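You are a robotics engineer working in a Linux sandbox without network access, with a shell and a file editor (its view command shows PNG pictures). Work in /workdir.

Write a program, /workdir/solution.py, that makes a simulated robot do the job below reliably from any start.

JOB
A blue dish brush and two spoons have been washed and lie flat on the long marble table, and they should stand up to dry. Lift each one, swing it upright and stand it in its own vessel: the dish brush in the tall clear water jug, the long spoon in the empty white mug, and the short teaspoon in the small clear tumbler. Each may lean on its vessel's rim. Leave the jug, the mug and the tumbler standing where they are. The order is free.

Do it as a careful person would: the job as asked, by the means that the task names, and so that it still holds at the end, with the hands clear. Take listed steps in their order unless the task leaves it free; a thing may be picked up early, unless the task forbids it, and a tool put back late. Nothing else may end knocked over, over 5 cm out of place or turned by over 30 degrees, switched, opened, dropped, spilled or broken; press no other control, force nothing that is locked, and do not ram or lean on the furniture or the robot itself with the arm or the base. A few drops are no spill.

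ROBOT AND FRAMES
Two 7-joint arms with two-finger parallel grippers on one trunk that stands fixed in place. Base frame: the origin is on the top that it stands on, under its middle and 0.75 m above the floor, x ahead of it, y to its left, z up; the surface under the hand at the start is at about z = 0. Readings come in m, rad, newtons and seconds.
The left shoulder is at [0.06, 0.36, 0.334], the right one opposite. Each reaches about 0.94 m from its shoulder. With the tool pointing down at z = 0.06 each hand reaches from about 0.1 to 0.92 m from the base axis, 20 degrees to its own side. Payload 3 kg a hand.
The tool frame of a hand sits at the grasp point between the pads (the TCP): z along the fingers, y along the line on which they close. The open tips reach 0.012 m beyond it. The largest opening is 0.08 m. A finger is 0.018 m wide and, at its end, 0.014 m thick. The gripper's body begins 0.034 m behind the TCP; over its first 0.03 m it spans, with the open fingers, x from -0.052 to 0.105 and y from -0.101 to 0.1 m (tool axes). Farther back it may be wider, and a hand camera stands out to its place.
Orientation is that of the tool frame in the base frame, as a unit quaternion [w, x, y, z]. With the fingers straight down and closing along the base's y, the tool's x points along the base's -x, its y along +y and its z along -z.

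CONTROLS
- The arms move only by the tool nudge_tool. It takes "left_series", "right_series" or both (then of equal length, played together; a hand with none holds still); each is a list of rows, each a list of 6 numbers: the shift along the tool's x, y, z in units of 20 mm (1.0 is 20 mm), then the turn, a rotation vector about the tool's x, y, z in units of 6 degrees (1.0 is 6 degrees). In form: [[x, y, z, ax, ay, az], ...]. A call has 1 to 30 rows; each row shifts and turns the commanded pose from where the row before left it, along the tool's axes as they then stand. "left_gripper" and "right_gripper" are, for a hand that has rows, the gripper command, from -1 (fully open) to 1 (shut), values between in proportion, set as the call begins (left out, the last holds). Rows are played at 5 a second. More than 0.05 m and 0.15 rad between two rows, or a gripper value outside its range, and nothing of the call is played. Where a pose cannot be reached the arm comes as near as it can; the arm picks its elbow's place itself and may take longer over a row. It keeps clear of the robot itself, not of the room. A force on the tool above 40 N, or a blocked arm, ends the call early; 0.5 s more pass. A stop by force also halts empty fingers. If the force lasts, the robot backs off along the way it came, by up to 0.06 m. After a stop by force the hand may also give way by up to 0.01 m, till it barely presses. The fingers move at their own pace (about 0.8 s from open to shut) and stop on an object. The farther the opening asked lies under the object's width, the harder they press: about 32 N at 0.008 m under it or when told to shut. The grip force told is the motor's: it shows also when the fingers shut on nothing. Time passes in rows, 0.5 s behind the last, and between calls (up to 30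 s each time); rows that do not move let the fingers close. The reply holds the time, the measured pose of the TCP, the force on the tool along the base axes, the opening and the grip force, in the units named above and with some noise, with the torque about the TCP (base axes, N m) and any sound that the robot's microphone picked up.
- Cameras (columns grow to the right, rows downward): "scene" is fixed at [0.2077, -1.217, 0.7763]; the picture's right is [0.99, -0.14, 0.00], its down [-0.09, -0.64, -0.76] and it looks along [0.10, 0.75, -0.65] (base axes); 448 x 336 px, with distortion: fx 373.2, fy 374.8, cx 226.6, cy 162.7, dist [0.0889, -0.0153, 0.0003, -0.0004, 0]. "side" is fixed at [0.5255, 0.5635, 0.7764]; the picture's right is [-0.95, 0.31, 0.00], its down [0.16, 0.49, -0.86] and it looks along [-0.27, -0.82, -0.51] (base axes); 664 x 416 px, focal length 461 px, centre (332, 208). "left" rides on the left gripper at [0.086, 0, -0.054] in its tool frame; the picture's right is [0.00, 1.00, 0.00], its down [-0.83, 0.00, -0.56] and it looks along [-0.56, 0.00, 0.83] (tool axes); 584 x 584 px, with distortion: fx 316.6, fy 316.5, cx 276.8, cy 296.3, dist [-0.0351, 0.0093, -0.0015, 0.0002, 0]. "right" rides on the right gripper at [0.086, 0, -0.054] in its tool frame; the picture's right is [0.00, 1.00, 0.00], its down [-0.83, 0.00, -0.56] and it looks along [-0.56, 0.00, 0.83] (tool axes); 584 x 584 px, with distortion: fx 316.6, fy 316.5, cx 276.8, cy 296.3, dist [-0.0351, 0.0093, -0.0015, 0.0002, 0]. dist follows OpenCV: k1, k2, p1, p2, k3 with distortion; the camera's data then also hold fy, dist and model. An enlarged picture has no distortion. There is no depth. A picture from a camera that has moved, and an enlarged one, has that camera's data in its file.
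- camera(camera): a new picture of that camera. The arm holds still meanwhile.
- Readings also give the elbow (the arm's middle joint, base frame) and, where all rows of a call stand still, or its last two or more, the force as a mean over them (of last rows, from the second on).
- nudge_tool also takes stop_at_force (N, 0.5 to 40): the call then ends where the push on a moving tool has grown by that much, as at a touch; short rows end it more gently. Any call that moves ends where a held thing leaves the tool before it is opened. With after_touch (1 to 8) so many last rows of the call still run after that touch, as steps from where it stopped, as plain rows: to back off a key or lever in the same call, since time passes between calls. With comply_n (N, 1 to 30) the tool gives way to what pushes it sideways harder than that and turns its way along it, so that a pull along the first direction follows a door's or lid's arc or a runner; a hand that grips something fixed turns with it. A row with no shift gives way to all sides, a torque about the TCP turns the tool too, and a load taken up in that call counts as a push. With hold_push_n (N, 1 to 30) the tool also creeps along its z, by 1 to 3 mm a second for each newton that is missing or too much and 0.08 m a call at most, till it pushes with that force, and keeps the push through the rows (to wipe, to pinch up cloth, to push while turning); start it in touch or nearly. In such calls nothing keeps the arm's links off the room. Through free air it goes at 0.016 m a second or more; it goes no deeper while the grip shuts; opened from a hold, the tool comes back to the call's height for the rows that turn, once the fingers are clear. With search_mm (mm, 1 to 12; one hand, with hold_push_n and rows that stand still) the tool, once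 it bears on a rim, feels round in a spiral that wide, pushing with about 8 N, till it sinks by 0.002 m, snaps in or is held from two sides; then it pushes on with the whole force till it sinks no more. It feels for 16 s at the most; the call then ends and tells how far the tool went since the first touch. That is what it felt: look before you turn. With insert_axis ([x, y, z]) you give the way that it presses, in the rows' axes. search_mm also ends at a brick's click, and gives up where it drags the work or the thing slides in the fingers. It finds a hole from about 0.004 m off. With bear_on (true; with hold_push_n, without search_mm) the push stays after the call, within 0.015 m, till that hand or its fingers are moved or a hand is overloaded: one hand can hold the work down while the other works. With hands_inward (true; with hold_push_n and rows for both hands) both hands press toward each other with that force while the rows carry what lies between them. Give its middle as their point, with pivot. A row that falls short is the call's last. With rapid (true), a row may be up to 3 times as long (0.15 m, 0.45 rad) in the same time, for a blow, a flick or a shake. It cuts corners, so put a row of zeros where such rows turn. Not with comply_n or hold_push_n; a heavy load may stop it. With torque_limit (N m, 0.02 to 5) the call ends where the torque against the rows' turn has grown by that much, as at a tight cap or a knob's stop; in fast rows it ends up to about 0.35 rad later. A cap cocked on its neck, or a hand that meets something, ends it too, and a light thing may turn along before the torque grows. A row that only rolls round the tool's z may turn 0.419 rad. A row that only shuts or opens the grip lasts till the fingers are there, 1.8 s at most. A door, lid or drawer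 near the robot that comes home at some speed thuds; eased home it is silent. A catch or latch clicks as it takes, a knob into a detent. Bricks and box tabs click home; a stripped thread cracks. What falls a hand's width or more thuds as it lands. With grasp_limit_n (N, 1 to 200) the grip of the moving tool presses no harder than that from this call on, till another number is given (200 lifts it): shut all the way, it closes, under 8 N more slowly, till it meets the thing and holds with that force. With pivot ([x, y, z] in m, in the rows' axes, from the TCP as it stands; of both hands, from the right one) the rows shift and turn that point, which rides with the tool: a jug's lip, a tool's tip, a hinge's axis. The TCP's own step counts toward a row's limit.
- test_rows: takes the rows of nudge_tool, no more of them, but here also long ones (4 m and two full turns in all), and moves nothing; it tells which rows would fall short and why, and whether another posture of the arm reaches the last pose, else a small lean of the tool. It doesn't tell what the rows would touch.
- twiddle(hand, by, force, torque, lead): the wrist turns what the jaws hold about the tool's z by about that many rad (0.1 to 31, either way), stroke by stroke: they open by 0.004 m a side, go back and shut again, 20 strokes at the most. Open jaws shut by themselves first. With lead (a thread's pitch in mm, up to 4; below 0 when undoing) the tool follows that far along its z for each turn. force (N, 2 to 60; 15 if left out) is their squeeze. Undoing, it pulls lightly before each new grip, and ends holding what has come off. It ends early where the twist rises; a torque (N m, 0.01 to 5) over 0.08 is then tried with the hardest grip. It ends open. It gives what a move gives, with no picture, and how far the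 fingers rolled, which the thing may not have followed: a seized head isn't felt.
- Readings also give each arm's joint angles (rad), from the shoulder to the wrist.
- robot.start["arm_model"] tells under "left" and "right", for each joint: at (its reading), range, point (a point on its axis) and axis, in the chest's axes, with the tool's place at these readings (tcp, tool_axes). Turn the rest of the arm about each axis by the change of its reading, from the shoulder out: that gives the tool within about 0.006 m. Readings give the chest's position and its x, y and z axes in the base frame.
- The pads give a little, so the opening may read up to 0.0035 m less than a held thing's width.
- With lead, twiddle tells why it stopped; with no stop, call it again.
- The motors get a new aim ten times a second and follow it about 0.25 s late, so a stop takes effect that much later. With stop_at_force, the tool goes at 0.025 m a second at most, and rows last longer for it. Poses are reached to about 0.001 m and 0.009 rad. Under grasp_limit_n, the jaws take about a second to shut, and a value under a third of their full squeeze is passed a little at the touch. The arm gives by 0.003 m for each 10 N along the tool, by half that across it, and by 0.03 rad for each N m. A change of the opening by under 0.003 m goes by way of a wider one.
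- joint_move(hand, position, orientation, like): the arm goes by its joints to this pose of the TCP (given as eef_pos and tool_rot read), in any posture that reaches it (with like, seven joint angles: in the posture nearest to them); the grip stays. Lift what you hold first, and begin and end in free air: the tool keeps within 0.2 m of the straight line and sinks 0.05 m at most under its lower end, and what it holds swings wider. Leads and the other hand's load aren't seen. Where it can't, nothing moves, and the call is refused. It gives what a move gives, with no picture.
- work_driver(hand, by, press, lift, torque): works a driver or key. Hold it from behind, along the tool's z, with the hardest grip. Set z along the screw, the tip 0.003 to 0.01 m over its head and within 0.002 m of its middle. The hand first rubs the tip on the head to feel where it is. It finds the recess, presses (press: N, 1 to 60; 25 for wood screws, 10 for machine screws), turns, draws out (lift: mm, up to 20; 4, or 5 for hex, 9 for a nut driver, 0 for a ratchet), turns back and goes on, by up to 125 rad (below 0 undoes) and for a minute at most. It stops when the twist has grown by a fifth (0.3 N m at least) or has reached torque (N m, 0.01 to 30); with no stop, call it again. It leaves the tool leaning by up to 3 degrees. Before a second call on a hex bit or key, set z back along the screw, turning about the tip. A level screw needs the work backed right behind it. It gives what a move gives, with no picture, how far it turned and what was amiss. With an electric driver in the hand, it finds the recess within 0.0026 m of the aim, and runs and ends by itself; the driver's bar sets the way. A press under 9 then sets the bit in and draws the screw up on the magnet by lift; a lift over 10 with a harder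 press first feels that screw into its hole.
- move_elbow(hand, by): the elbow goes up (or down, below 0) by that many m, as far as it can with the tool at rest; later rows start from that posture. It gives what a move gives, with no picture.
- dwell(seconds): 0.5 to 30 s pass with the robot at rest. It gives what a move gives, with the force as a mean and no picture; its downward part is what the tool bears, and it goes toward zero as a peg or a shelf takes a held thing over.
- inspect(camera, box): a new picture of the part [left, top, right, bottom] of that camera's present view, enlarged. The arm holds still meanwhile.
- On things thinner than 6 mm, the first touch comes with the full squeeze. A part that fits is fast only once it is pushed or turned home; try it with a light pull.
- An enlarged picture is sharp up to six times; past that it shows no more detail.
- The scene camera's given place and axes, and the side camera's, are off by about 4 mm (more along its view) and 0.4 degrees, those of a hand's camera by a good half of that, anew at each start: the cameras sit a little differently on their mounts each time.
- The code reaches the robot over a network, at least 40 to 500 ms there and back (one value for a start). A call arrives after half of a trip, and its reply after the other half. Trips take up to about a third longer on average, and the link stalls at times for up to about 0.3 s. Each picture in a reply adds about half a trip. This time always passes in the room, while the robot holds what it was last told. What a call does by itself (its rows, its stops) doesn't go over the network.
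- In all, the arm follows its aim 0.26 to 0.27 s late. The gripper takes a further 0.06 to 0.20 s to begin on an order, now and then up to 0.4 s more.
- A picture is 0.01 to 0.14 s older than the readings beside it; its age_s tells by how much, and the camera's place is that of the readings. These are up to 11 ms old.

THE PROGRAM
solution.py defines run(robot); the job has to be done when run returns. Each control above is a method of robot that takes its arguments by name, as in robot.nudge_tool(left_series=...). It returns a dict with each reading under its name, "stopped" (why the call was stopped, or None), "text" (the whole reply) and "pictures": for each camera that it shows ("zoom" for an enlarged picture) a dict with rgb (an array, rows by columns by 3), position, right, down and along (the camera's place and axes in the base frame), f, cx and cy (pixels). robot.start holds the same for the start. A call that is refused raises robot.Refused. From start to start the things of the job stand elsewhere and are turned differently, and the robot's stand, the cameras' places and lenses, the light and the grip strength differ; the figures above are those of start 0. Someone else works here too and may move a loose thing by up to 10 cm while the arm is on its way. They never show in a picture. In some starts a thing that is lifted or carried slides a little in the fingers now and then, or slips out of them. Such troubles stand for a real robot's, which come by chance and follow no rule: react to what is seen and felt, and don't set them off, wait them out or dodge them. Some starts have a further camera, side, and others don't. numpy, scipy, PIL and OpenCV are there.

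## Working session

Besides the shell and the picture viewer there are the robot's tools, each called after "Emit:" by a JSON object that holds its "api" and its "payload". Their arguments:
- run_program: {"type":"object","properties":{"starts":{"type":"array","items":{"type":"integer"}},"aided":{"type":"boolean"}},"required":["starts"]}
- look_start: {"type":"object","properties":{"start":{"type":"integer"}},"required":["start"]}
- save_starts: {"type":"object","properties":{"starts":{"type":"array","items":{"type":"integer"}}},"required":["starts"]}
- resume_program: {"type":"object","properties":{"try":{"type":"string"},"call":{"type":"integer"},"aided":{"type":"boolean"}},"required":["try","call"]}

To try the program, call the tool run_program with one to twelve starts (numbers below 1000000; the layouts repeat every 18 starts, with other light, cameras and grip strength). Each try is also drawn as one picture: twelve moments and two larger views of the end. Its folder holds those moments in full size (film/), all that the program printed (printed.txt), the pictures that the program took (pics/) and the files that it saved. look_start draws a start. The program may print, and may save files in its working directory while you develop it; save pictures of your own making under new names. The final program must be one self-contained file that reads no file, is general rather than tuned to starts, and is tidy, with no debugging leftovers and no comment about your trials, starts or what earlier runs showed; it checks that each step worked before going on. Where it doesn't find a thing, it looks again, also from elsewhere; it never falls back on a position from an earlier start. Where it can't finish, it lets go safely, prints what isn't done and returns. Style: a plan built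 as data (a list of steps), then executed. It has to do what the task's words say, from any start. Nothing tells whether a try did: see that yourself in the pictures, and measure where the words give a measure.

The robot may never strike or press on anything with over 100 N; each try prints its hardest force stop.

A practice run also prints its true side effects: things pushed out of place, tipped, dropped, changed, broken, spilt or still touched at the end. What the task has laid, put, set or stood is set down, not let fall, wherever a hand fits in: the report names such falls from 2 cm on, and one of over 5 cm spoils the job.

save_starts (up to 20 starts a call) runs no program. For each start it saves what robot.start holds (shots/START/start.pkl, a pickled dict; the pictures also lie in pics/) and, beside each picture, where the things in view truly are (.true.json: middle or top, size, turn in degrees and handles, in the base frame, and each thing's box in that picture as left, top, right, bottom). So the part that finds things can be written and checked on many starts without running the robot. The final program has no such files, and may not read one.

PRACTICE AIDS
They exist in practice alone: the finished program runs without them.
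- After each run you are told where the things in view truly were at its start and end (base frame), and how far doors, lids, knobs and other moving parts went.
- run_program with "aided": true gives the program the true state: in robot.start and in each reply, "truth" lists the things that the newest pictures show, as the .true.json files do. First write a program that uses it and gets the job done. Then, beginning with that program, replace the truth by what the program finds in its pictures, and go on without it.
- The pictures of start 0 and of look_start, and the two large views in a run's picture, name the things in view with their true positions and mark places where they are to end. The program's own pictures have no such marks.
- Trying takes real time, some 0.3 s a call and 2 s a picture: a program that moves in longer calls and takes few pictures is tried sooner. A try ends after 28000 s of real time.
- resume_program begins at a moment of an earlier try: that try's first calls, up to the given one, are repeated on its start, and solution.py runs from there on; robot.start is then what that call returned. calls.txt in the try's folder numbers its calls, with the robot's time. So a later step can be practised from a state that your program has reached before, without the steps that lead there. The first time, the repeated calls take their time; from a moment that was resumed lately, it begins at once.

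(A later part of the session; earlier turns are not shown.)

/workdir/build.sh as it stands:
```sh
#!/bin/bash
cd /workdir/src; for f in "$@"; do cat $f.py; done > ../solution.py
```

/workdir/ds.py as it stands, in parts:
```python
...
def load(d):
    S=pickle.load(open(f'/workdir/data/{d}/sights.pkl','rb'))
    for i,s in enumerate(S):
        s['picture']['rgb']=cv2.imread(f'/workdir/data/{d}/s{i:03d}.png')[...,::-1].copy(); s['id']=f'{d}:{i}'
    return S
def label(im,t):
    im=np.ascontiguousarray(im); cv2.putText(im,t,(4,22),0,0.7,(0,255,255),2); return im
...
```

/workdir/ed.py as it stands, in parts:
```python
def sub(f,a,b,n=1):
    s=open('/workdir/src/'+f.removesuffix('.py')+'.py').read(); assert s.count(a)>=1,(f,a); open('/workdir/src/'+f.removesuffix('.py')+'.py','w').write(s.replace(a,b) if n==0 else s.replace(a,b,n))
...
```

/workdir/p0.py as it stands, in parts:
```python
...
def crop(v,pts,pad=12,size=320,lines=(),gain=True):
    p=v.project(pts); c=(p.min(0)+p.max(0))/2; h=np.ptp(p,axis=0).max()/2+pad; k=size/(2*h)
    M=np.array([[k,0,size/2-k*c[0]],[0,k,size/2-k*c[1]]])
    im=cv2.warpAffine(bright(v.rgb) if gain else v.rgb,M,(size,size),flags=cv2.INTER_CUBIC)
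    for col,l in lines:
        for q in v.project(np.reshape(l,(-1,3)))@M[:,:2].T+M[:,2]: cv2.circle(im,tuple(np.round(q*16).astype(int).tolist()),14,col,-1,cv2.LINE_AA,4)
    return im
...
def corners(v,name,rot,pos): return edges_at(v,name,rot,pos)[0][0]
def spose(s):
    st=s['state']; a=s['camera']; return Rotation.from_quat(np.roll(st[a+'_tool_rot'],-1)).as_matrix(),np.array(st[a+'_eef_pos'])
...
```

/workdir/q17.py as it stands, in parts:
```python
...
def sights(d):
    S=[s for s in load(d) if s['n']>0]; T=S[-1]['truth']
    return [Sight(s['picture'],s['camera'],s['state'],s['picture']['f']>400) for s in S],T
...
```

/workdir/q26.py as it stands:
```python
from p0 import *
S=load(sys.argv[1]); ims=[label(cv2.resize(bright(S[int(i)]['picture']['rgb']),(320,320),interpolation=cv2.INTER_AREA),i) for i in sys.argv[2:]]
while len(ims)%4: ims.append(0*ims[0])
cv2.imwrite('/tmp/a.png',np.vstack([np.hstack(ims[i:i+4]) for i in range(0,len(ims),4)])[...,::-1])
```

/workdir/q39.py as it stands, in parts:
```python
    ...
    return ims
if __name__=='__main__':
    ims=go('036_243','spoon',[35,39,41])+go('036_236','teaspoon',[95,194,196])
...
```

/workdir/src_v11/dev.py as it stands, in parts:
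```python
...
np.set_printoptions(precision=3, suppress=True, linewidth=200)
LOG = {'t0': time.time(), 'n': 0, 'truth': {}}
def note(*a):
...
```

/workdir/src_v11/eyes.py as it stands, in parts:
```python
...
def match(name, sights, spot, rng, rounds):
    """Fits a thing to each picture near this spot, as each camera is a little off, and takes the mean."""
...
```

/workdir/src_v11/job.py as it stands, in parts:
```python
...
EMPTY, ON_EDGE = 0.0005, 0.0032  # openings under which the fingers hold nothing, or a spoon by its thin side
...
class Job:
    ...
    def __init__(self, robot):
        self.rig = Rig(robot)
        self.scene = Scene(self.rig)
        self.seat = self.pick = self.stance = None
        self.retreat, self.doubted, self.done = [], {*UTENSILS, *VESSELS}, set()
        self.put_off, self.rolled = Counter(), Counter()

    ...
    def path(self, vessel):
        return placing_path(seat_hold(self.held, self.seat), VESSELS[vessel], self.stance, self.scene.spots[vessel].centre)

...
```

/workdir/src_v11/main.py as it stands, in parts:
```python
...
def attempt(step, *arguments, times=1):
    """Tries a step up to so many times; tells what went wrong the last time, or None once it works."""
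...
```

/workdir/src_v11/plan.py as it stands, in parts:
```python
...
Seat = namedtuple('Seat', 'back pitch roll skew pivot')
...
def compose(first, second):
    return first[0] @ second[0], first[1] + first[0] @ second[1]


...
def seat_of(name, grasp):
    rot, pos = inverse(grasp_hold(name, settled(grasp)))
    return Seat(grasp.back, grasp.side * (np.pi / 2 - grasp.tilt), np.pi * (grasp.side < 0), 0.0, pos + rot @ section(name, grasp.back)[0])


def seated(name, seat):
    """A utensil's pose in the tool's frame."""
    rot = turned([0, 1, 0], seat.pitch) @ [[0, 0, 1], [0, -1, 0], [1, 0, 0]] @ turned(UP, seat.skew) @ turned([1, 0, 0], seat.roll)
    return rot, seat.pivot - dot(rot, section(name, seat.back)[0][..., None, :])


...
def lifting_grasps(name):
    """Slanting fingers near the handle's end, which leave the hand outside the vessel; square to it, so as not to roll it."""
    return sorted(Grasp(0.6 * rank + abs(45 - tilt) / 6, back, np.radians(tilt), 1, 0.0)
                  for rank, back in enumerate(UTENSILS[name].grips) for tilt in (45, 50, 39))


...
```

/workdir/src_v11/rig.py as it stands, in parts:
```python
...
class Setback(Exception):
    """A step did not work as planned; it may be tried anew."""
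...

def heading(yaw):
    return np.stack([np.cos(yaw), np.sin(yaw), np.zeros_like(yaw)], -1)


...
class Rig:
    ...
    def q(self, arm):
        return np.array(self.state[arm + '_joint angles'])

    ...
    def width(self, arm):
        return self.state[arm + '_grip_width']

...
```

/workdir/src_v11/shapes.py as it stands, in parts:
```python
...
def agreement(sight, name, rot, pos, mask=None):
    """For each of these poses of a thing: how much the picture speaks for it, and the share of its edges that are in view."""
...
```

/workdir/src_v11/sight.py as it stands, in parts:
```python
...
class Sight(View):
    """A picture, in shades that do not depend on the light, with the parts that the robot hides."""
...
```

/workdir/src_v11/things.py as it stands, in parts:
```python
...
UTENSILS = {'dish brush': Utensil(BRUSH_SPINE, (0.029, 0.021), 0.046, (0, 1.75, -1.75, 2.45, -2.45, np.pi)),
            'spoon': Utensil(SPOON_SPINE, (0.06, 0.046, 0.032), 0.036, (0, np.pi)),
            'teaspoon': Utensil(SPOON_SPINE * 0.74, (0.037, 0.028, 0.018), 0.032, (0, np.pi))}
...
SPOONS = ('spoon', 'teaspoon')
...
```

View /tmp/a.png

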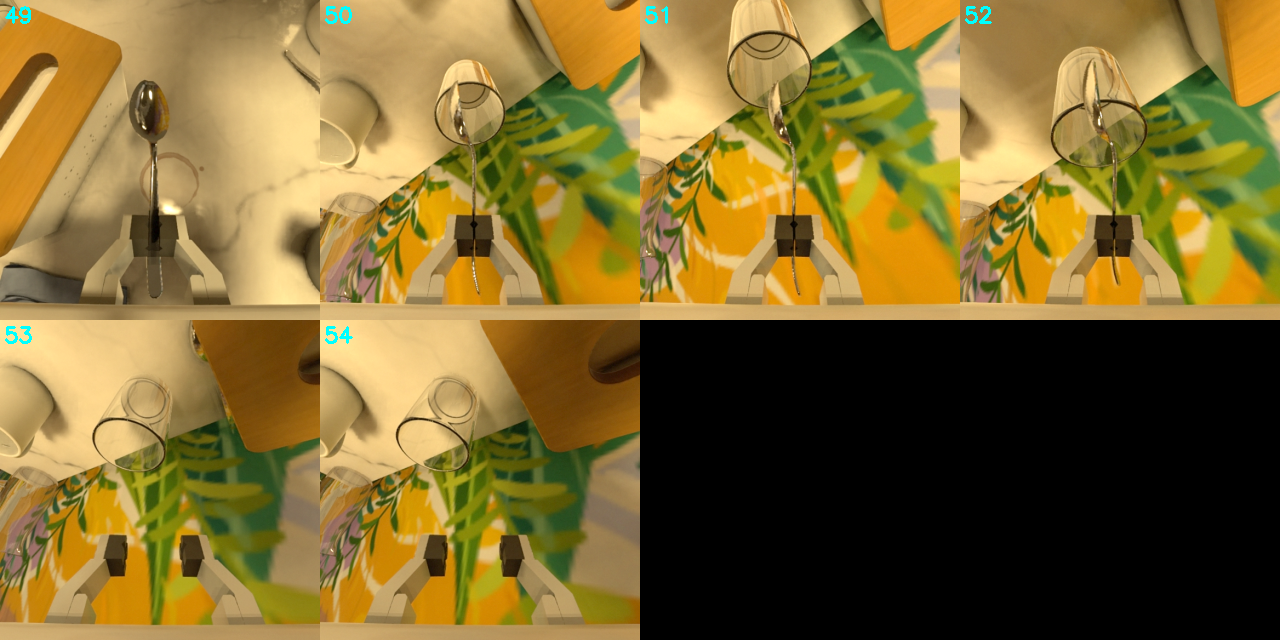

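```bash
cd /workdir && cat p0.py | head -60; ls data | wc -l; ls data | tr '\n' ' '; grep -l seat_seen *.py | tr '\n' ' '; grep -n "seat" src/job.py | grep note
```

```text
import sys,time
from ds import *
globals().update(src('kin','cam','body','rig','things','plan','room','sight','shapes','eyes'))
def sights_of(S,why='survey'): return [Sight(s['picture'],s['camera'],s['state']) for s in S if why in s['why'] and 'look' in s['why']]
ALL=sorted(os.listdir('/workdir/data'))
def tspot(t):
    a=np.radians(t['yaw']); return Spot(np.array(t['centre'])*[1,1,0]-heading(a)*{'water jug':0.025,'mug':0.017}.get(t['name'],0),a)
def crop(v,pts,pad=12,size=320,lines=(),gain=True):
    p=v.project(pts); c=(p.min(0)+p.max(0))/2; h=np.ptp(p,axis=0).max()/2+pad; k=size/(2*h)
    M=np.array([[k,0,size/2-k*c[0]],[0,k,size/2-k*c[1]]])
    im=cv2.warpAffine(bright(v.rgb) if gain else v.rgb,M,(size,size),flags=cv2.INTER_CUBIC)
    for col,l in lines:
        for q in v.project(np.reshape(l,(-1,3)))@M[:,:2].T+M[:,2]: cv2.circle(im,tuple(np.round(q*16).astype(int).tolist()),14,col,-1,cv2.LINE_AA,4)
    return im
rng=np.random.default_rng(0)
def poses(x): return turned(UP,x[:,2]),np.c_[x[:,:2],0*x[:,0]]
def fit1(v,name,sp,spread=(0.003,0.003,0.03)):
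    x=climb(lambda x:agreement(v,name,*poses(x))[0],np.r_[sp.centre[:2],sp.yaw],np.array(spread),rng,6,100)[0]
    return x,[a[0] for a in agreement(v,name,*poses(x[None]))]
def corners(v,name,rot,pos): return edges_at(v,name,rot,pos)[0][0]
def spose(s):
    st=s['state']; a=s['camera']; return Rotation.from_quat(np.roll(st[a+'_tool_rot'],-1)).as_matrix(),np.array(st[a+'_eef_pos'])
def true_seat(name,t,pose,old):
    from scipy.optimize import least_squares
    R,p=pose; c=R.T@(t['centre']-p); h=R.T@(t['handles'][0]-p)
    cx,cz,hu,hz={'spoon':(-0.0014,0.009,-0.026,0.008),'teaspoon':(-0.001,0.007,-0.019,0.007),'dish brush':(0,0.02,-0.065,0.013)}[name]
    def miss(x):
        H=seated(name,Seat(x[0],x[1],0,0,old.pivot+[x[2],0,0])); return np.r_[H[1]+H[0]@[cx,0,cz]-c,H[1]+H[0]@[hu+cx,0,hz]-h,0.3*x[2]]
    x=least_squares(miss,[old.back,old.pitch,0]).x
    return Seat(x[0],x[1],0.,0.,old.pivot+[x[2],0,0])
116
023_18 023_21 023_22 023_23 024_19 024_24 024_25 024_27 026_19 026_20 026_26 026_28 026_29 026_31 026_32 026_33 028_26 028_30 028_31 028_35 028_39 028_40 028_42 028_45 028_46 028_51 028_54 028_70 029_112 029_113 029_114 029_116 030_108 030_111 030_115 030_117 030_118 030_119 030_120 030_121 031_122 031_123 031_124 031_125 031_130 031_131 031_132 031_134 032_145 032_146 032_163 032_164 032_181 032_182 033_199 033_200 033_204 033_205 033_207 033_210 033_217 033_218 034_117 034_146 034_163 034_181 034_182 034_200 034_207 034_218 035_117 035_146 035_163 035_164 035_182 035_200 035_207 035_218 036_225 036_226 036_227 036_228 036_235 036_236 036_243 036_254 037_300 037_301 037_302 037_303 037_304 037_305 037_306 037_307 037_308 038_309 038_310 038_311 038_312 038_313 038_314 038_315 038_316 038_317 039_318 039_319 039_320 039_321 039_322 039_323 039_324 039_325 039_326 041_403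 041_407 041_408 e1.py final_v1.py mock.py p10.py p11.py p17.py p21.py p22.py p33.py p35.py solution.py 432:        note('seat', self.held, len(sights), quality, np.r_[1000 * seat.back, np.degrees(seat[1:4])].round(), seat_error(self.held, seat, self.rig.pose(self.arm)))
```

```bash
cd /workdir && cat ds.py p35.py; cat > r1.py <<'E'
import glob,re,numpy as np
rows=[]
for f in sorted(glob.glob('runs/0[34][0-9]_start*/notes.txt')):
    for l in open(f):
        m=re.match(r'\[(\d+)/(\d+) .*\] seat (.*) (\d) ([-\d.]+) \[(.*)\] e (\S+) (\S+) (\S+)',l)
        if m:
            s=[float(x) for x in m[6].split()]; e=[float(m[k]) for k in (7,8,9)]
            rows.append((f[5:].split('/')[0],int(m[2]),m[3],int(m[4]),float(m[5]),*s,*e))
import pickle; pickle.dump(rows,open('seats.pkl','wb'))
print(len(rows))
for n in ('teaspoon','spoon','dish brush'):
    r=[x for x in rows if x[2]==n]; q=np.array([x[4] for x in r]); e=np.array([np.hypot(x[10],x[11]) for x in r]); edge=np.array([abs(np.sin(np.radians(x[7])))>0.7 for x in r])
    print(n,len(r),'edge',edge.sum(),'q flat',np.percentile(q[~edge],[1,5,50]).round(2),'q edge',np.percentile(q[edge],[1,5,50]).round(2) if edge.any() else '', 'e',np.percentile(e,[50,90,99]).round(1))
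for x in rows:
    if np.hypot(x[10],x[11])>7.5 or x[4]<0.6: print(x)
E
python3 r1.py
```

```text
from tl import *
def load(d):
    S=pickle.load(open(f'/workdir/data/{d}/sights.pkl','rb'))
    for i,s in enumerate(S):
        s['picture']['rgb']=cv2.imread(f'/workdir/data/{d}/s{i:03d}.png')[...,::-1].copy(); s['id']=f'{d}:{i}'
    return S
def label(im,t):
    im=np.ascontiguousarray(im); cv2.putText(im,t,(4,22),0,0.7,(0,255,255),2); return im
def bright(im): return np.clip((im/np.percentile(im,99))**0.75*255,0,255).astype(np.uint8)
from p0 import *
# seat fits on all held-spoon pictures; error of the tip along the utensil's own axes via truth
res=[]
for d in [d for d in ALL if d[:3]>='028'][int(sys.argv[1])::2]:
    S=pickle.load(open(f'data/{d}/sights.pkl','rb')); prev=None
    for i,s in enumerate(S):
        if s['camera'] not in OTHER or s['task'] in(None,'dish brush') or not({'lift','bring'}&set(s['why'][:3])) or 'take' in s['why'][:3] or 'go_and_look' in s['why']: continue
        name=s['task']; w=s['state'][s['camera']+'_grip_width']; t=s['truth'][name]
        if not 0.0005<w<0.013 or t['centre'][2]<0.06: continue
        if w>0.003 and sys.argv[2]=='r': continue
        s['picture']['rgb']=cv2.imread(f'data/{d}/s{i:03d}.png')[...,::-1].copy(); v=Sight(s['picture'],s['camera'],s['state'])
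        R,p=v.hand; c=R.T@(t['centre']-p); L=length_of(name); back=min(UTENSILS[name].grips,key=lambda b:abs(L/2-b-np.linalg.norm(c))); 
        if abs(np.degrees(np.arctan2(c[0],c[2]))-45)>35: continue
        seat,q=seat_seen(name,[v],w,seat_of(name,lifting_grasps(name)[0]._replace(back=back)),rng); P=seated(name,seat)
        a=P[0][:,0]; e=(P[1]+P[0]@[0,0,.009*L/.189]-c); 
        res.append((d[4:]+':%d'%i,name,w,q,*(1000*np.array([e@a,e[1],e@np.cross(a,[0,1,0])])),np.degrees(seat.roll)))
pickle.dump(res,open('/tmp/r%s.pkl'%sys.argv[1],'wb'))
485
teaspoon 152 edge 8 q flat [0.42 0.69 0.94] q edge [0.5  0.5  0.73] e [ 1.   6.1 12.1]
spoon 168 edge 16 q flat [0.25 0.63 0.86] q edge [0.46 0.48 0.74] e [1.  4.1 9.5]
dish brush 165 edge 0 q flat [0.63 0.77 0.95] q edge  e [1.4 3.2 9.8]
('031_start125', 41, 'spoon', 1, 0.944, 28.0, 43.0, 6.0, 1.0, 6.0, -1.0, -8.0)
('031_start125', 42, 'spoon', 1, 0.0, 28.0, 43.0, 6.0, 1.0, 4.0, -2.0, 9.0)
('031_start125', 43, 'spoon', 1, 0.0, 28.0, 43.0, 6.0, 1.0, 4.0, -2.0, 11.0)
('031_start125', 50, 'spoon', 1, 0.55, 45.0, 36.0, 275.0, -10.0, 11.0, 6.0, 1.0)
('031_start125', 51, 'spoon', 2, 0.45, 43.0, 35.0, 273.0, -11.0, 12.0, 7.0, 1.0)
('031_start125', 54, 'spoon', 2, 0.488, 52.0, 49.0, 272.0, -10.0, 4.0, -6.0, 0.0)
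('033_start200', 47, 'spoon', 2, 0.491, 43.0, 28.0, -1.0, -0.0, 2.0, -1.0, 2.0)
('033_start204', 39, 'spoon', 1, 0.582, 60.0, 33.0, 3.0, 0.0, 2.0, -1.0, 0.0)
('033_start204', 40, 'spoon', 2, 0.579, 60.0, 33.0, 4.0, 0.0, 2.0, -0.0, 0.0)
('033_start204', 50, 'dish brush', 1, 1.066, 40.0, 67.0, 179.0, -1.0, -6.0, 1.0, -13.0)
('036_start236', 60, 'teaspoon', 1, 0.701, 22.0, 22.0, 128.0, 4.0, 50.0, -12.0, 15.0)
('036_start236', 61, 'teaspoon', 1, 0.43, 21.0, 15.0, -8.0, 0.0, 53.0, 2.0, -10.0)
('036_start236', 62, 'teaspoon', 2, 0.369, 21.0, 15.0, -9.0, -1.0, 52.0, 2.0, -10.0)
('037_start304', 73, 'dish brush', 1, 0.995, 24.0, 40.0, -9.0, -1.0, 4.0, 1.0, -9.0)
('037_start305', 38, 'spoon', 2, 0.598, 65.0, 38.0, 181.0, 1.0, 8.0, -0.0, -2.0)
('037_start307', 45, 'teaspoon', 2, 0.778, 17.0, 24.0, 180.0, -1.0, 9.0, -0.0, 10.0)
('038_start309', 72, 'dish brush', 1, 0.77, 20.0, 33.0, -5.0, -0.0, 5.0, 2.0, -11.0)
('038_start309', 73, 'dish brush', 2, 0.778, 20.0, 34.0, -7.0, -1.0, 5.0, 0.0, -9.0)
('038_start313', 33, 'spoon', 1, 0.575, 43.0, 31.0, 276.0, -9.0, 3.0, -0.0, 1.0)
('038_start313', 34, 'spoon', 2, 0.578, 43.0, 31.0, 276.0, -9.0, 3.0, -0.0, 1.0)
('039_start318', 40, 'teaspoon', 1, 1.07, 32.0, 44.0, 176.0, 1.0, 3.0, -0.0, 8.0)
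('039_start318', 41, 'teaspoon', 1, 0.667, 31.0, 42.0, 180.0, 0.0, 4.0, -0.0, 10.0)
('039_start326', 48, 'teaspoon', 1, 0.414, 37.0, 4.0, -1.0, -0.0, 2.0, 0.0, 0.0)
('039_start326', 49, 'teaspoon', 2, 0.437, 36.0, 6.0, -1.0, 0.0, 2.0, -0.0, 1.0)
('041_start403', 50, 'teaspoon', 1, 0.496, 32.0, 30.0, 86.0, 10.0, 6.0, -10.0, 1.0)
('041_start403', 51, 'teaspoon', 2, 0.508, 31.0, 22.0, 84.0, 10.0, 8.0, -14.0, 1.0)
('041_start407', 22, 'teaspoon', 1, 1.123, 9.0, 43.0, 182.0, -0.0, 8.0, 1.0, 8.0)
('041_start407', 23, 'teaspoon', 2, 1.083, 9.0, 43.0, 182.0, -0.0, 8.0, 1.0, 8.0)
('041_start408', 45, 'spoon', 2, 0.708, 43.0, 41.0, 274.0, -10.0, 11.0, 10.0, 1.0)
```

```bash
cd /workdir && cat > r2.py <<'E'
from p0 import *
rows=pickle.load(open('seats.pkl','rb'))
def get(d,i):
    S=pickle.load(open(f'data/{d}/sights.pkl','rb')); s=S[i]; s['picture']['rgb']=cv2.imread(f'data/{d}/s{i:03d}.png')[...,::-1].copy(); return s,Sight(s['picture'],s['camera'],s['state'])
if __name__=='__main__':
  ims=[]
  for a in sys.argv[1:]:
    d,i=a.split(':'); i=int(i); r=[x for x in rows if x[0]==d.replace('_','_start') and x[1]==i][0]; name=r[2]; s,v=get(d,i)
    seat=seat_of(name,lifting_grasps(name)[0])._replace(back=r[5]/1000,pitch=np.radians(r[6]),roll=np.radians(r[7]),skew=np.radians(r[8]))
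    R,p=compose(v.hand,seated(name,seat)); c=corners(v,name,R[None],p[None]); t=s['truth'][name]
    H=v.hand; cc=H[0].T@(t['centre']-H[1]); hh=H[0].T@(t['handles'][0]-H[1])
    print(a,r[4:],'w',s['state'][s['camera']+'_grip_width'],'true c',(cc*1000).round(1),'h',(hh*1000).round(1),'pitch',np.degrees(np.arctan2(*(cc-hh)[[0,2]])).round(), 'pivot',seat.pivot.round(4))
    im=crop(v,c,25,700,[((0,255,0),c),((255,0,0),[t['centre'],t['handles'][0]])]); ims.append(label(im[:,250:450],a[4:]))
  cv2.imwrite('/tmp/a.png',np.hstack(ims)[...,::-1])
E
python3 r2.py 041_403:49 041_403:50 041_403:51 041_408:44 041_408:45 031_125:50 041_407:22
```

```text
041_403:49 (1.109, 37.0, 42.0, 19.0, 3.0, 0.0, -1.0, -3.0) w 0.0063 true c [18.  -0.8 29.3] h [ 4.1 -0.3 15.4] pitch 45.0 pivot [-0.008  0.     0.008]
041_403:50 (0.496, 32.0, 30.0, 86.0, 10.0, 6.0, -10.0, 1.0) w 0.0015 true c [17.7 -2.6 31.8] h [ 3.2  0.4 18.7] pitch 48.0 pivot [-0.008  0.     0.008]
041_403:51 (0.508, 31.0, 22.0, 84.0, 10.0, 8.0, -14.0, 1.0) w 0.0015 true c [17.6 -3.  31.8] h [ 3.3  0.4 18.4] pitch 47.0 pivot [-0.008  0.     0.008]
041_408:44 (0.725, 47.0, 48.0, 272.0, -10.0, 5.0, 5.0, 1.0) w 0.002 true c [30.8  4.1 31. ] h [ 9.5  0.2 15.4] pitch 54.0 pivot [-0.006  0.     0.006]
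041_408:45 (0.708, 43.0, 41.0, 274.0, -10.0, 11.0, 10.0, 1.0) w 0.002 true c [30.4  3.8 30.5] h [ 8.9  0.1 16. ] pitch 56.0 pivot [-0.006  0.     0.006]
031_125:50 (0.55, 45.0, 36.0, 275.0, -10.0, 11.0, 6.0, 1.0) w 0.0017 true c [24.1  4.5 33.3] h [ 3.9 -0.2 16.7] pitch 51.0 pivot [-0.006  0.     0.006]
041_407:22 (1.123, 9.0, 43.0, 182.0, -0.0, 8.0, 1.0, 8.0) w 0.0083 true c [27.1 -0.  46.3] h [14.2 -0.3 31.7] pitch 41.0 pivot [-0.008  0.     0.008]
```

View /tmp/a.png

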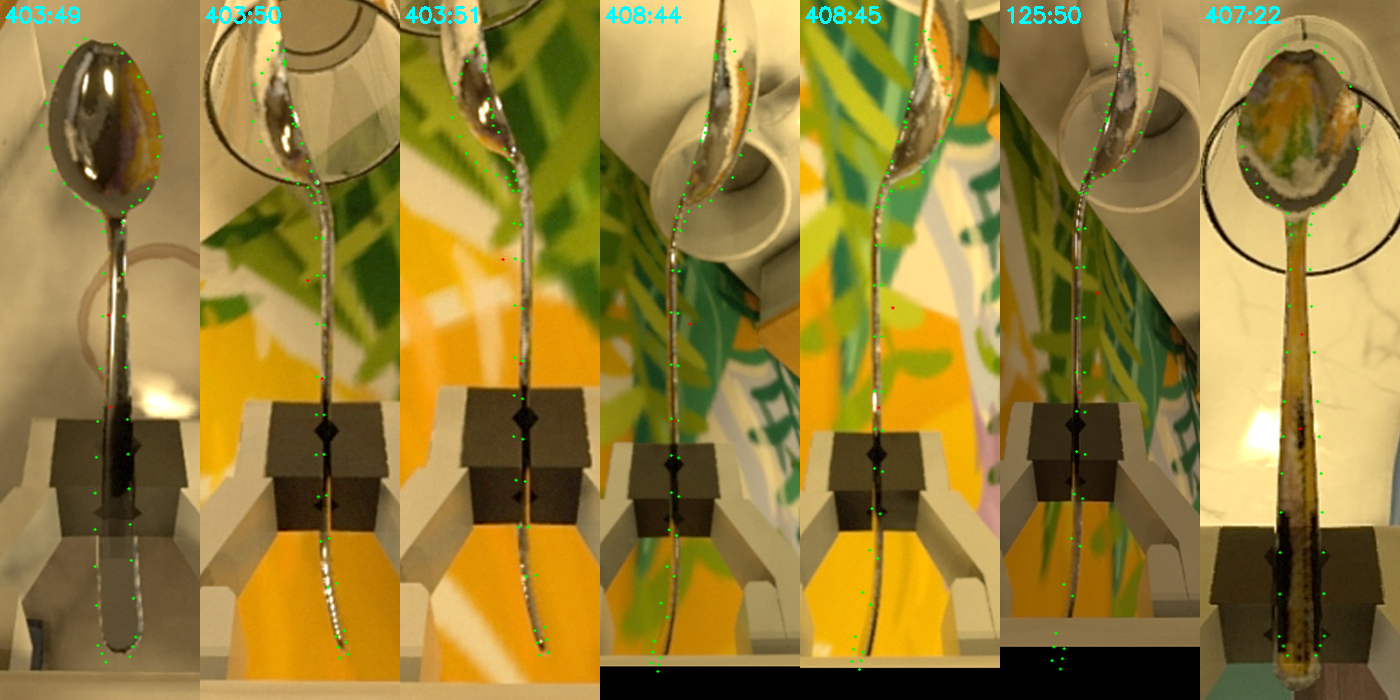

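```bash
cd /workdir && cat > r3.py <<'E'
from r2 import *
def tseat(name,t,pose,seat):
    R,p=pose; c=R.T@(t['centre']-p); h=R.T@(t['handles'][0]-p)
    cx,cz,hu,hz={'spoon':(-0.0014,0.009,-0.026,0.008),'teaspoon':(-0.001,0.007,-0.019,0.007),'dish brush':(0,0.02,-0.065,0.013)}[name]
    def at(x): return Seat(x[0],x[1],seat.roll,x[2],seat.pivot+[x[3]*np.cos(x[1]),x[4],-x[3]*np.sin(x[1])])
    def miss(x):
        H=seated(name,at(x)); return np.r_[H[1]+H[0]@[cx,0,cz]-c,H[1]+H[0]@[hu+cx,0,hz]-h,0.1*x[3],x[4],0.05*(x[2]-seat.skew)]
    x=least_squares(miss,[seat.back,seat.pitch,seat.skew,0,0]).x
    return at(x),x
if __name__=='__main__':
  ims=[]
  for a in sys.argv[1:]:
    d,i=a.split(':'); i=int(i); r=[x for x in rows if x[0]==d.replace('_','_start') and x[1]==i][0]; name=r[2]; s,v=get(d,i)
    seat=seat_of(name,lifting_grasps(name)[0])._replace(back=r[5]/1000,pitch=np.radians(r[6]),roll=np.radians(round(r[7]/90)*90),skew=np.radians(r[8])); t=s['truth'][name]
    seat,x=tseat(name,t,spose(s),seat); print(a,(x*[1000,57.3,57.3,1000,1000]).round(1),{k:t[k] for k in t if k in('yaw','tilt','size')})
    R,p=compose(v.hand,seated(name,seat)); c=corners(v,name,R[None],p[None])
    print(agreement(v,name,R[None],p[None],v.frame))
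    im=crop(v,c,35,760,[((0,255,0),c)]); ims.append(label(im[:,270:490],a[4:]))
  cv2.imwrite('/tmp/a.png',np.hstack(ims)[...,::-1]); print(t.keys())
E
python3 r3.py 041_403:50 041_403:51 041_408:44 041_408:45 031_125:50 038_313:33
```

```text
041_403:50 [35.7 47.8 10.1 -0.1 -0.4] {'size': [0.14, 0.029, 0.014], 'yaw': 151.0, 'tilt': 96}
(array([0.292]), array([0.907]))
041_403:51 [35.6 46.9 10.2  0.  -0.3] {'size': [0.14, 0.029, 0.014], 'yaw': 148.0, 'tilt': 90}
(array([0.342]), array([0.907]))
041_408:44 [ 50.1  54.  -10.1   1.1  -0. ] {'size': [0.189, 0.039, 0.018], 'yaw': -139.0, 'tilt': 86}
(array([0.404]), array([0.833]))
041_408:45 [ 50.4  55.9 -10.   -0.5  -0.1] {'size': [0.189, 0.039, 0.018], 'yaw': -134.0, 'tilt': 89}
(array([0.426]), array([0.87]))
031_125:50 [ 54.   50.5 -10.2  -2.2  -0.1] {'size': [0.189, 0.039, 0.018], 'yaw': -127.0, 'tilt': 86}
(array([0.344]), array([0.833]))
038_313:33 [43.9 34.3 -9.1 -5.5 -0. ] {'size': [0.189, 0.039, 0.018], 'yaw': 141.0, 'tilt': 88}
(array([0.356]), array([0.87]))
dict_keys(['name', 'centre', 'size', 'yaw', 'tilt', 'foot_top_z', 'handles'])
```

View /tmp/a.png

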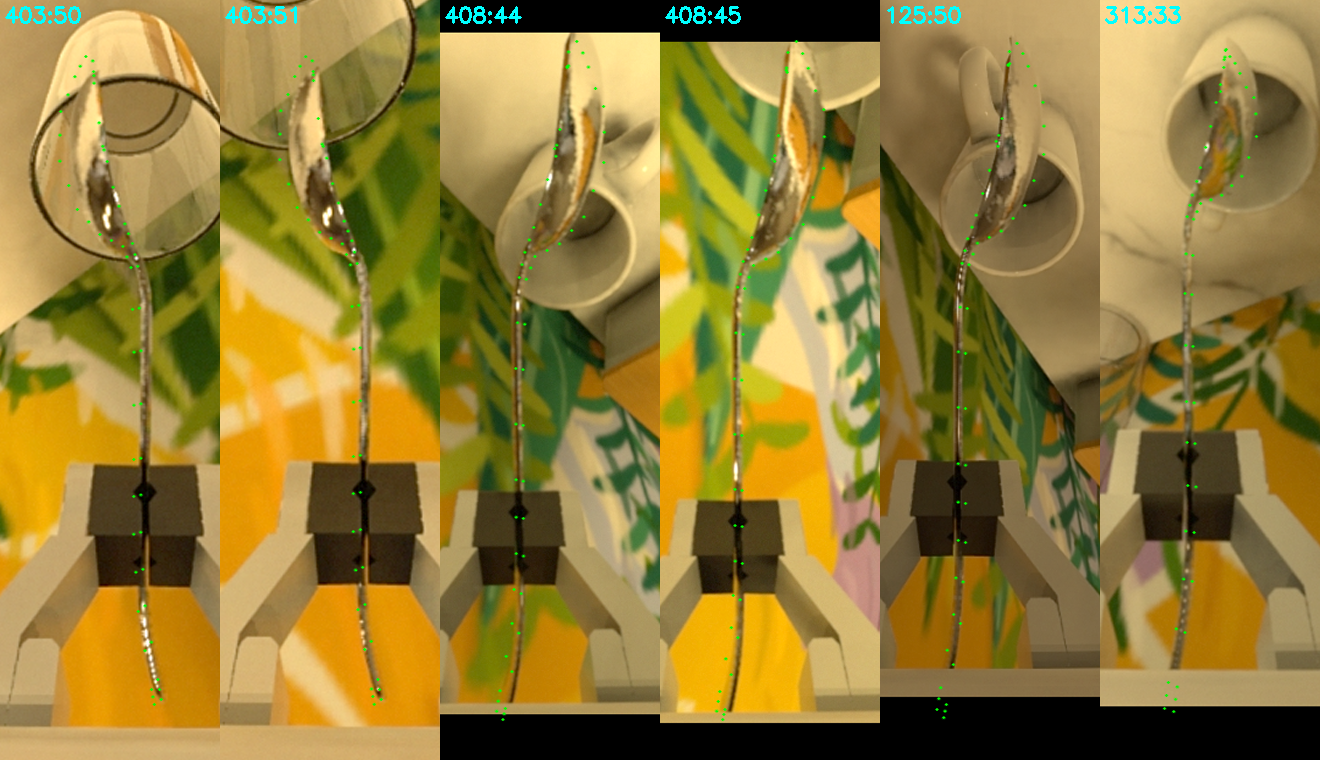

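```bash
cd /workdir && export OMP_NUM_THREADS=1 && cat > r4.py <<'E'
from r3 import *
cases=[]
for k,r in enumerate(rows):
    d=r[0].replace('start','')
    if r[2] not in SPOONS or not os.path.exists(f'data/{d}/sights.pkl') or r[4]==0: continue
    S=pickle.load(open(f'data/{d}/sights.pkl','rb')); s=S[r[1]]; w=s['state'][s['camera']+'_grip_width']
    if w>0.0032: continue
    name=r[2]; prev=rows[k-1]; s,v=get(d,r[1]); vs=[v]
    base=seat_of(name,lifting_grasps(name)[0])
    seat=base._replace(back=r[5]/1000,pitch=np.radians(r[6]),roll=np.radians(round(r[7]/90)*90),skew=np.radians(r[8]))
    ts,x=tseat(name,s['truth'][name],spose(s),seat)
    if prev[0]==r[0] and prev[2]==name and r[1]-prev[1]<4: old=base._replace(back=prev[5]/1000,pitch=np.radians(prev[6]),roll=np.radians(prev[7]),skew=np.radians(prev[8]))
    else: old=base._replace(back=min(UTENSILS[name].grips,key=lambda b:abs(b-ts.back-0.003)))
    if r[3]==2: vs=[get(d,prev[1])[1],v]
    for v in vs: v.layers={}
    cases.append(dict(id=f'{d}:{r[1]}',name=name,pics=[get(d,i)[0] for i in ([prev[1]] if r[3]==2 else [])+[r[1]]],w=w,old=tuple(old),true=tuple(ts)))
    print(cases[-1]['id'],name,len(vs),'old',round(old.back*1000),round(old.pitch*57.3),'fit',r[5:7],'true',(x*[1000,57.3,57.3,1000,1000]).round(0),r[4],r[9:])
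pickle.dump(cases,open('edge.pkl','wb'))
E
python3 r4.py
```

```text
031_125:49 spoon 1 old 60 45 fit (52.0, 49.0) true [ 54.  53. -10.  -4.   0.] 0.931 (4.0, -2.0, -0.0)
031_125:50 spoon 1 old 52 49 fit (45.0, 36.0) true [ 54.  50. -10.  -2.  -0.] 0.55 (11.0, 6.0, 1.0)
031_125:51 spoon 2 old 45 36 fit (43.0, 35.0) true [ 54.  51. -11.  -3.  -0.] 0.45 (12.0, 7.0, 1.0)
031_125:53 spoon 1 old 43 35 fit (48.0, 40.0) true [ 54.  47. -11.  -3.  -0.] 0.628 (7.0, 1.0, 0.0)
031_125:54 spoon 2 old 48 40 fit (52.0, 49.0) true [ 54.  46. -10.  -3.  -0.] 0.488 (4.0, -6.0, 0.0)
037_300:27 teaspoon 1 old 18 45 fit (8.0, 45.0) true [14. 47. -1. -6. -0.] 0.87 (7.0, -1.0, 0.0)
037_300:28 teaspoon 1 old 8 45 fit (11.0, 37.0) true [14. 44. -1. -5.  0.] 0.799 (3.0, 4.0, -0.0)
037_300:29 teaspoon 2 old 11 37 fit (11.0, 40.0) true [13. 42. -1. -3.  0.] 0.69 (3.0, 1.0, 0.0)
037_305:25 teaspoon 1 old 34 43 fit (34.0, 41.0) true [ 37.  44. -11.  -4.   0.] 0.754 (4.0, -2.0, 1.0)
037_305:26 teaspoon 2 old 34 41 fit (34.0, 43.0) true [ 38.  46. -11.  -4.   0.] 0.835 (4.0, -2.0, 0.0)
038_313:32 spoon 1 old 46 45 fit (45.0, 41.0) true [44. 43. -9. -5. -0.] 0.853 (0.0, -2.0, 0.0)
038_313:33 spoon 1 old 45 41 fit (43.0, 31.0) true [44. 34. -9. -6. -0.] 0.575 (3.0, -0.0, 1.0)
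038_313:34 spoon 2 old 43 31 fit (43.0, 31.0) true [44. 35. -9. -6. -0.] 0.578 (3.0, -0.0, 1.0)
041_403:50 teaspoon 1 old 37 42 fit (32.0, 30.0) true [36. 48. 10. -0. -0.] 0.496 (6.0, -10.0, 1.0)
041_403:51 teaspoon 2 old 32 30 fit (31.0, 22.0) true [36. 47. 10.  0. -0.] 0.508 (8.0, -14.0, 1.0)
041_403:61 spoon 1 old 60 45 fit (54.0, 53.0) true [ 53.  49. -10.   2.  -0.] 0.942 (0.0, -1.0, 0.0)
041_403:62 spoon 1 old 54 53 fit (49.0, 44.0) true [ 53.  49. -10.   0.  -0.] 0.866 (6.0, 4.0, 0.0)
041_403:63 spoon 2 old 49 44 fit (50.0, 45.0) true [ 53.  48. -10.   1.  -0.] 0.79 (5.0, 3.0, 0.0)
041_408:43 spoon 1 old 46 45 fit (51.0, 58.0) true [ 50.  58. -10.   0.  -0.] 1.093 (1.0, -0.0, -0.0)
041_408:44 spoon 1 old 51 58 fit (47.0, 48.0) true [ 50.  54. -10.   1.  -0.] 0.725 (5.0, 5.0, 1.0)
041_408:45 spoon 2 old 47 48 fit (43.0, 41.0) true [ 50.  56. -10.  -0.  -0.] 0.708 (11.0, 10.0, 1.0)
041_408:50 spoon 1 old 60 45 fit (47.0, 49.0) true [ 51.  60. -10.  -1.  -0.] 0.748 (7.0, 7.0, 0.0)
041_408:51 spoon 2 old 47 49 fit (47.0, 49.0) true [ 50.  58. -10.  -0.   0.] 0.811 (5.0, 7.0, 1.0)
```

```bash
cd /workdir && grep -nE '/(5[6-9]|6[0-6]) ' runs/036_start236/notes.txt | cut -c1-130; echo; grep -nE '^\[(7[0-9]|[89][0-9]|1[0-2][0-9])/' runs/041_start408/notes.txt | cut -c1-150; python3 rl.py 041_start408 98 106 | cut -c1-220; python3 q26.py 036_236 59 60 61 62
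```

```text
54:[220/56 377s 691M] recheck teaspoon True 0.846 0.748 e -43 -1 -180
55:[223/58 381s 691M] recheck teaspoon True 0.86 0.696 e -45 -1 -179
56:[227/59 386s 691M] recheck teaspoon False 0.774 0.748 e -43 -0 -179
57:[228/59 388s 691M] width 0.005 None
58:[230/60 393s 691M] seat teaspoon 1 0.701 [ 22.  22. 128.   4.] e 50 -12 15
59:[230/60 394s 691M] place 2.18
60:[239/61 411s 691M] seat teaspoon 1 0.43 [21. 15. -8.  0.] e 53 2 -10
61:[239/61 411s 691M] recheck tumbler False 0.883 1.134 e 3 1
62:[242/62 416s 691M] seat teaspoon 2 0.369 [21. 15. -9. -1.] e 52 2 -10
63:[247/63 425s 691M] recheck tumbler False 0.71 1.391 e 2 1
64:[250/63 432s 691M] floor -0.001
65:[257/65 442s 691M] stands teaspoon 0
66:[257/65 442s 691M] SETBACK the teaspoon is not seen in the tumbler
67:[258/65 450s 691M] shift left spoon (2.73, 0.011, -0.175, 1.0, 0.209) skim Spot(centre=array([-0.021,  0.198,  0.   ]), yaw=np.
68:[269/66 463s 691M] recheck spoon False 0.972 0.696 e -2 2 0

17:[70/18 112s 988M] touch -0.0
18:[71/18 116s 988M] dragged [ 0.085  0.085 -0.   ] -0.001 None
19:[72/18 117s 988M] guess teaspoon 0.65 1 e -4 -20 8
20:[86/20 132s 988M] close teaspoon True 0.846 1.205 e -3 -2 -2
21:[88/21 136s 988M] close teaspoon False 0.788 1.5 e -1 -2 0
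22:[88/21 145s 988M] shift left teaspoon (1.1, 0.056, -0.0, -1.0, -0.209) skim Spot(centre=array([ 0.107, -0.126,  0.   ]), yaw=np.float64(2.744056557
23:[101/22 160s 988M] close teaspoon False 0.761 1.241 e -4 2 1
24:[102/22 160s 988M] SETBACK the left hand did not get through: it fell short
25:[104/22 162s 988M] SETBACK the left hand did not get through: it fell short
26:[105/22 175s 988M] shift right teaspoon (0.85, 0.078, -0.175, -1.0, 0.0) skim Spot(centre=array([ 0.108, -0.13 ,  0.   ]), yaw=np.float64(2.7536010
27:[122/23 194s 988M] close teaspoon False 0.529 1.5 e -1 -2 -0
28:[126/24 198s 988M] close teaspoon False 0.545 1.267 e 2 -1 -2
29:[127/24 199s 988M] width 0.004 -0.0
98 joint_ l t 172.6 p [ 0.086 -0.16   0.067] w 0.0314 ff 0.0 F [0.1, 0.9, -0.2] q 
99 joint_ l t 173.5 p [ 0.051 -0.171  0.063] w 0.0314 ff 0.1 F [-0.6, -0.5, 0.5] q 
100 test_r l rows 20 g None f None 
101 camera l 
102 nudge_ l rows 9 g None f 4 t 175.2 p [ 0.051 -0.171  0.062] w 0.0314 ff 0.1 F [0.4, -0.2, 0.1] q 
103 nudge_ l rows 3 g -0.1499999999999999 f None t 176.6 p [ 0.051 -0.171  0.062] w 0.0457 ff 0.1 F [0.6, 1.0, 0.1] q 
104 nudge_ l rows 6 g None f None t 178.4 p [ 0.051 -0.172  0.094] w 0.0457 ff 0.0 F [-0.1, 0.2, -0.1] q 
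105 nudge_ l rows 3 g -0.1499999999999999 f None t 179.7 p [ 0.051 -0.172  0.094] w 0.0457 ff 0.0 F [1.0, 0.0, -0.3] q 
106 joint_ l t 189.6 p [ 0.075 -0.152  0.101] w 0.0457 ff 0.0 F [0.2, -0.6, -1.0] q 
```

View /tmp/a.png

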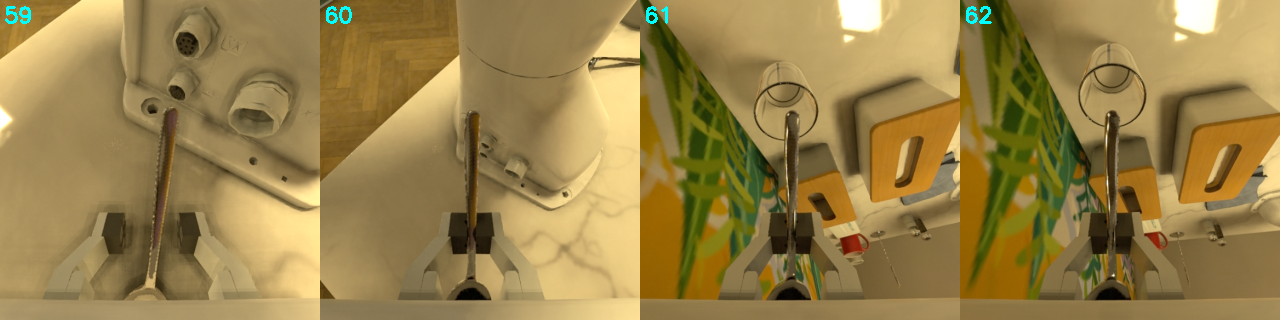

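```bash
cd /workdir && cat > r5.py <<'E'
import sys
L=[l.split() for l in open(f'runs/{sys.argv[1]}/calls.txt')]; out=[]; t0=0; j=0
for l in L:
    t=float(l[1]); k=l[3][0]; d=t-t0; t0=t
    if k=='j': j+=1; continue
    if j: out.append(f'\n{l[0]} J{j}'); j=0
    out.append({'n':'%.1f'%d,'c':'C','t':'T','i':'Z'}[k]+''.join(l[4:]))
print(' '.join(out))
E
python3 r5.py 040_start403; python3 r5.py 040_start407; ls runs/040_start403/pics | head -8; ls runs/040_start403/pics | wc -l
```

```text
6 J5 C 
9 J2 C 
16 J6 C 
19 J2 C 
23 J3 C 
27 J3 C 
31 J3 C 
34 J2 C 
38 J3 C 
40 J1 C 
44 J3 C 
50 J5 C 
52 J1 C 5.0 
57 J3 T C 2.0 C 3.8 1.5 1.1 C 2.4 3.1 C 
75 J7 C T 2.0 C T 0.9 3.3 0.9 C 2.4 3.0 1.1 0.9 2.5 1.7 1.9 C 1.6 C 
102 J8 1.3 
106 J3 T C 4.1 C 1.9 1.1 1.7 1.1 5.7 1.7 
119 J3 C 
122 J2 C 7.1 
128 J4 T C 3.2 1.5 1.3 C 2.3 4.1 1.1 2.1 1.8 C 
143 J3 C 
146 J2 C 7.1 
151 J3 T C 3.2 1.5 1.1 C 1.7 1.5 2.4 
162 J2 C Z 
167 J3 2.1 
176 J8 T C 3.2 1.5 1.3 C 2.3 2.5 1.0 1.7 1.7 C 4.7 
200 J11 T C 2.5 C 2.9 1.6 1.2 C 2.4 3.3 C 
218 J7 C T 2.0 C T 1.1 3.5 0.9 C 2.7 3.3 1.2 0.9 2.2 1.7 1.9 C 1.7 C 7.4 
246 J8 T C 3.0 1.7 1.4 C 2.5 4.3 1.1 1.8 1.5 C 2.6 
261 J2 T C 3.0 C 3.1 1.5 1.4 C 2.2 3.9 C 
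277 J5 C T 1.9 C T 1.1 6.3 1.0 C 4.4 2.0 1.3 1.0 2.6 1.7 1.9 C 1.6 C

5 J4 C 
8 J2 C 
12 J3 C 
16 J3 C 
22 J5 C 
27 J4 C 
30 J2 C 
32 J1 C 
35 J2 C 
38 J2 C 
43 J4 C 
47 J3 C Z 
51 J2 C 7.2 
61 J8 T C 3.2 1.5 1.1 C 2.3 3.5 1.2 1.7 1.7 C 3.7 
83 J9 T C 2.1 C 3.1 1.5 1.5 C 2.4 3.1 C 
100 J6 C T 2.4 C T 0.9 3.3 0.9 C 2.5 3.1 1.2 0.9 1.6 1.6 1.9 C 1.7 C 8.1 
132 J12 T C 3.3 1.5 1.3 C 2.3 4.3 1.2 1.7 1.7 C 3.6 
150 J5 T C 2.5 C 3.2 1.5 1.2 C 2.2 1.6 3.5 
164 J3 C Z 4.2 
180 J13 T C 2.4 C 2.8 1.5 1.2 C 2.1 3.4 C 
198 J7 C T 2.2 C T 0.9 3.5 0.9 C 2.7 3.3 1.2 0.9 2.9 1.6 1.9 C 1.7 C 7.0 
224 J6 T C 3.6 1.8 1.1 C 2.4 5.7 1.1 1.5 1.8 C 3.2 
242 J5 T C 3.0 C 3.0 1.5 1.3 C 2.5 3.7 C 
257 J4 C 2.4 
262 J3 C 
264 J1 C 
269 J4 C T 2.4 C T 1.0 6.3 0.9 C 4.7 2.4 1.3 0.9 2.8 1.6 2.0 C 1.6 C
000_left.json
000_left.png
000_right.json
000_right.png
000_scene.json
000_scene.png
000_side.json
000_side.png
126
```

```bash
cd /workdir && cat ed.py && sed -n 428,437p src/job.py && grep -n "def lift" -A12 src/job.py | tail -13 && cat src/main.py
```

```text
def sub(f,a,b,n=1):
    s=open('/workdir/src/'+f.removesuffix('.py')+'.py').read(); assert s.count(a)>=1,(f,a); open('/workdir/src/'+f.removesuffix('.py')+'.py','w').write(s.replace(a,b) if n==0 else s.replace(a,b,n))
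def cut(f,a,b,new):
    """replace from the start of a up to the start of b"""
    s=open('/workdir/src/'+f.removesuffix('.py')+'.py').read(); i=s.index(a); j=s.index(b,i+1) if b else len(s); open('/workdir/src/'+f.removesuffix('.py')+'.py','w').write(s[:i]+new+s[j:])
        return compose(lying(new), inverse(lying(old)))

    def measure_seat(self, sights):
        seat, quality = seat_seen(self.held, sights, self.rig.width(self.arm), self.seat, self.rig.rng)
        note('seat', self.held, len(sights), quality, np.r_[1000 * seat.back, np.degrees(seat[1:4])].round(), seat_error(self.held, seat, self.rig.pose(self.arm)))
        if quality < 0.35:
            raise Setback(f'the {self.held} is not seen in the hand')
        self.seat = seat

    # ------------------------------------------------------------ handling
557:    def lift(self, name, vessel):
558-        """Grips a utensil near its handle's end and raises it."""
559-        note('lift', self.pick.arm, name, self.pick.grasp, self.pick.cost)
560-        self.take(name, self.pick)
561-        if self.rig.width(self.arm) < ON_EDGE and self.rolled[name] < 3:
562-            self.rolled[name] += 1
563-            raise Setback(f'the {name} rolled onto its edge')
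564-        self.back_off()
565-        self.look(at_load=True)
566-
567-    def path(self, vessel):
568-        return placing_path(seat_hold(self.held, self.seat), VESSELS[vessel], self.stance, self.scene.spots[vessel].centre)
569-
# ---------------------------------------------------------------- the plan
FETCH, STAND = (Job.make_room, Job.lift), (Job.bring, Job.lower, Job.release)
PLAN = [(name, vessel, FETCH + STAND) for name, vessel in HOMES.items()]


def attempt(step, *arguments, times=1):
    """Tries a step up to so many times; tells what went wrong the last time, or None once it works."""
    for left in reversed(range(times)):
        try:
            return step(*arguments)
        except Setback as setback:
            note('SETBACK', setback)
            if not left:
                return setback


def work_through(job):
    """Carries out the plan. A task that is set back starts anew, or waits for the others; tells the last trouble of each."""
    tries, waiting, troubles = dict.fromkeys(HOMES, 16), set(), {}
    while pending := [task for task in PLAN if task[0] not in job.done and tries[task[0]] > 0]:
        if all(task[0] in waiting for task in pending):
            tries.update({name: tries[name] - 2 for name in waiting})
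            waiting.clear()
        name, vessel, steps = next(task for task in pending if task[0] not in waiting)
        LOG['task'] = name  # dev
        if time.time() - LOG['t0'] > 2700: break  # dev
        tries[name] -= 1
        setbacks = (attempt(step, job, name, vessel) for step in steps if not (job.held and step in FETCH))
        troubles[name] = next(filter(None, setbacks), None)
        if troubles[name]:
            attempt(job.recover, name if tries[name] % 2 and tries[name] > 0 else None, times=3)
        if name in job.done:
            waiting.clear()
        elif not job.held and (isinstance(troubles[name], NoRoom) or tries[name] % 4 == 0):
            waiting.add(name)
        if job.held and tries[name] <= 0:
            attempt(job.abandon)
    return troubles


def run(robot):
    robot = spy(robot)  # dev
    job = Job(robot)
    unseen = attempt(job.survey, times=3)
    troubles = dict.fromkeys(HOMES, unseen) if unseen else work_through(job)
    attempt(job.finish, times=2)
    for name, vessel, _ in PLAN:
        print(f'The {name} stands in the {vessel}.' if name in job.done else f'Not done: the {name} is not in the {vessel}, as {troubles.get(name)}.')
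```

```bash
cd /workdir && cat > e_.py <<'E'
from ed import *
sub('rig','''def heading(yaw):''','''class PoorHold(Setback):
    """What the hand holds has to be put down and gripped anew."""


def heading(yaw):''')
sub('job','self.put_off, self.rolled = Counter(), Counter()','self.put_off, self.regrips = Counter(), Counter()')
sub('job','''    def measure_seat(self, sights):
        seat,''','''    def check_hold(self, clear=True):
        """A spoon that has rolled onto its edge, or anything that shows poorly, does not tell how it sits: a few times it is gripped anew."""
        if (self.rig.width(self.arm) < ON_EDGE or not clear) and self.regrips[self.held] < 4:
            self.regrips[self.held] += 1
            raise PoorHold(f'the {self.held} sits badly in the fingers')

    def measure_seat(self, sights):
        self.check_hold()
        seat,''')
sub('job','''        if quality < 0.35:
            raise Setback(f'the {self.held} is not seen in the hand')
        self.seat = seat
''','''        if quality < 0.35:
            raise Setback(f'the {self.held} is not seen in the hand')
        self.seat = seat
        if LOG.get('force') and len(sights) == 2 and not self.regrips[self.held]: quality = 0  # dev
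        self.check_hold(quality > 0.45)
''')
sub('job','''        if self.rig.width(self.arm) < ON_EDGE and self.rolled[name] < 3:
            self.rolled[name] += 1
            raise Setback(f'the {name} rolled onto its edge')
''','''        self.check_hold()
''')
sub('main','''            attempt(job.recover, name if tries[name] % 2 and tries[name] > 0 else None, times=3)
''','''            keep = tries[name] % 2 and tries[name] > 0 and not isinstance(troubles[name], PoorHold)
            attempt(job.recover, name if keep else None, times=3)
''')
sub('dev',"'truth': {}}","'truth': {}, 'force': 1}")
E
python3 e_.py && ./build.sh kin cam body rig things plan room sight shapes eyes dev job main
```

```text
(no output)
```

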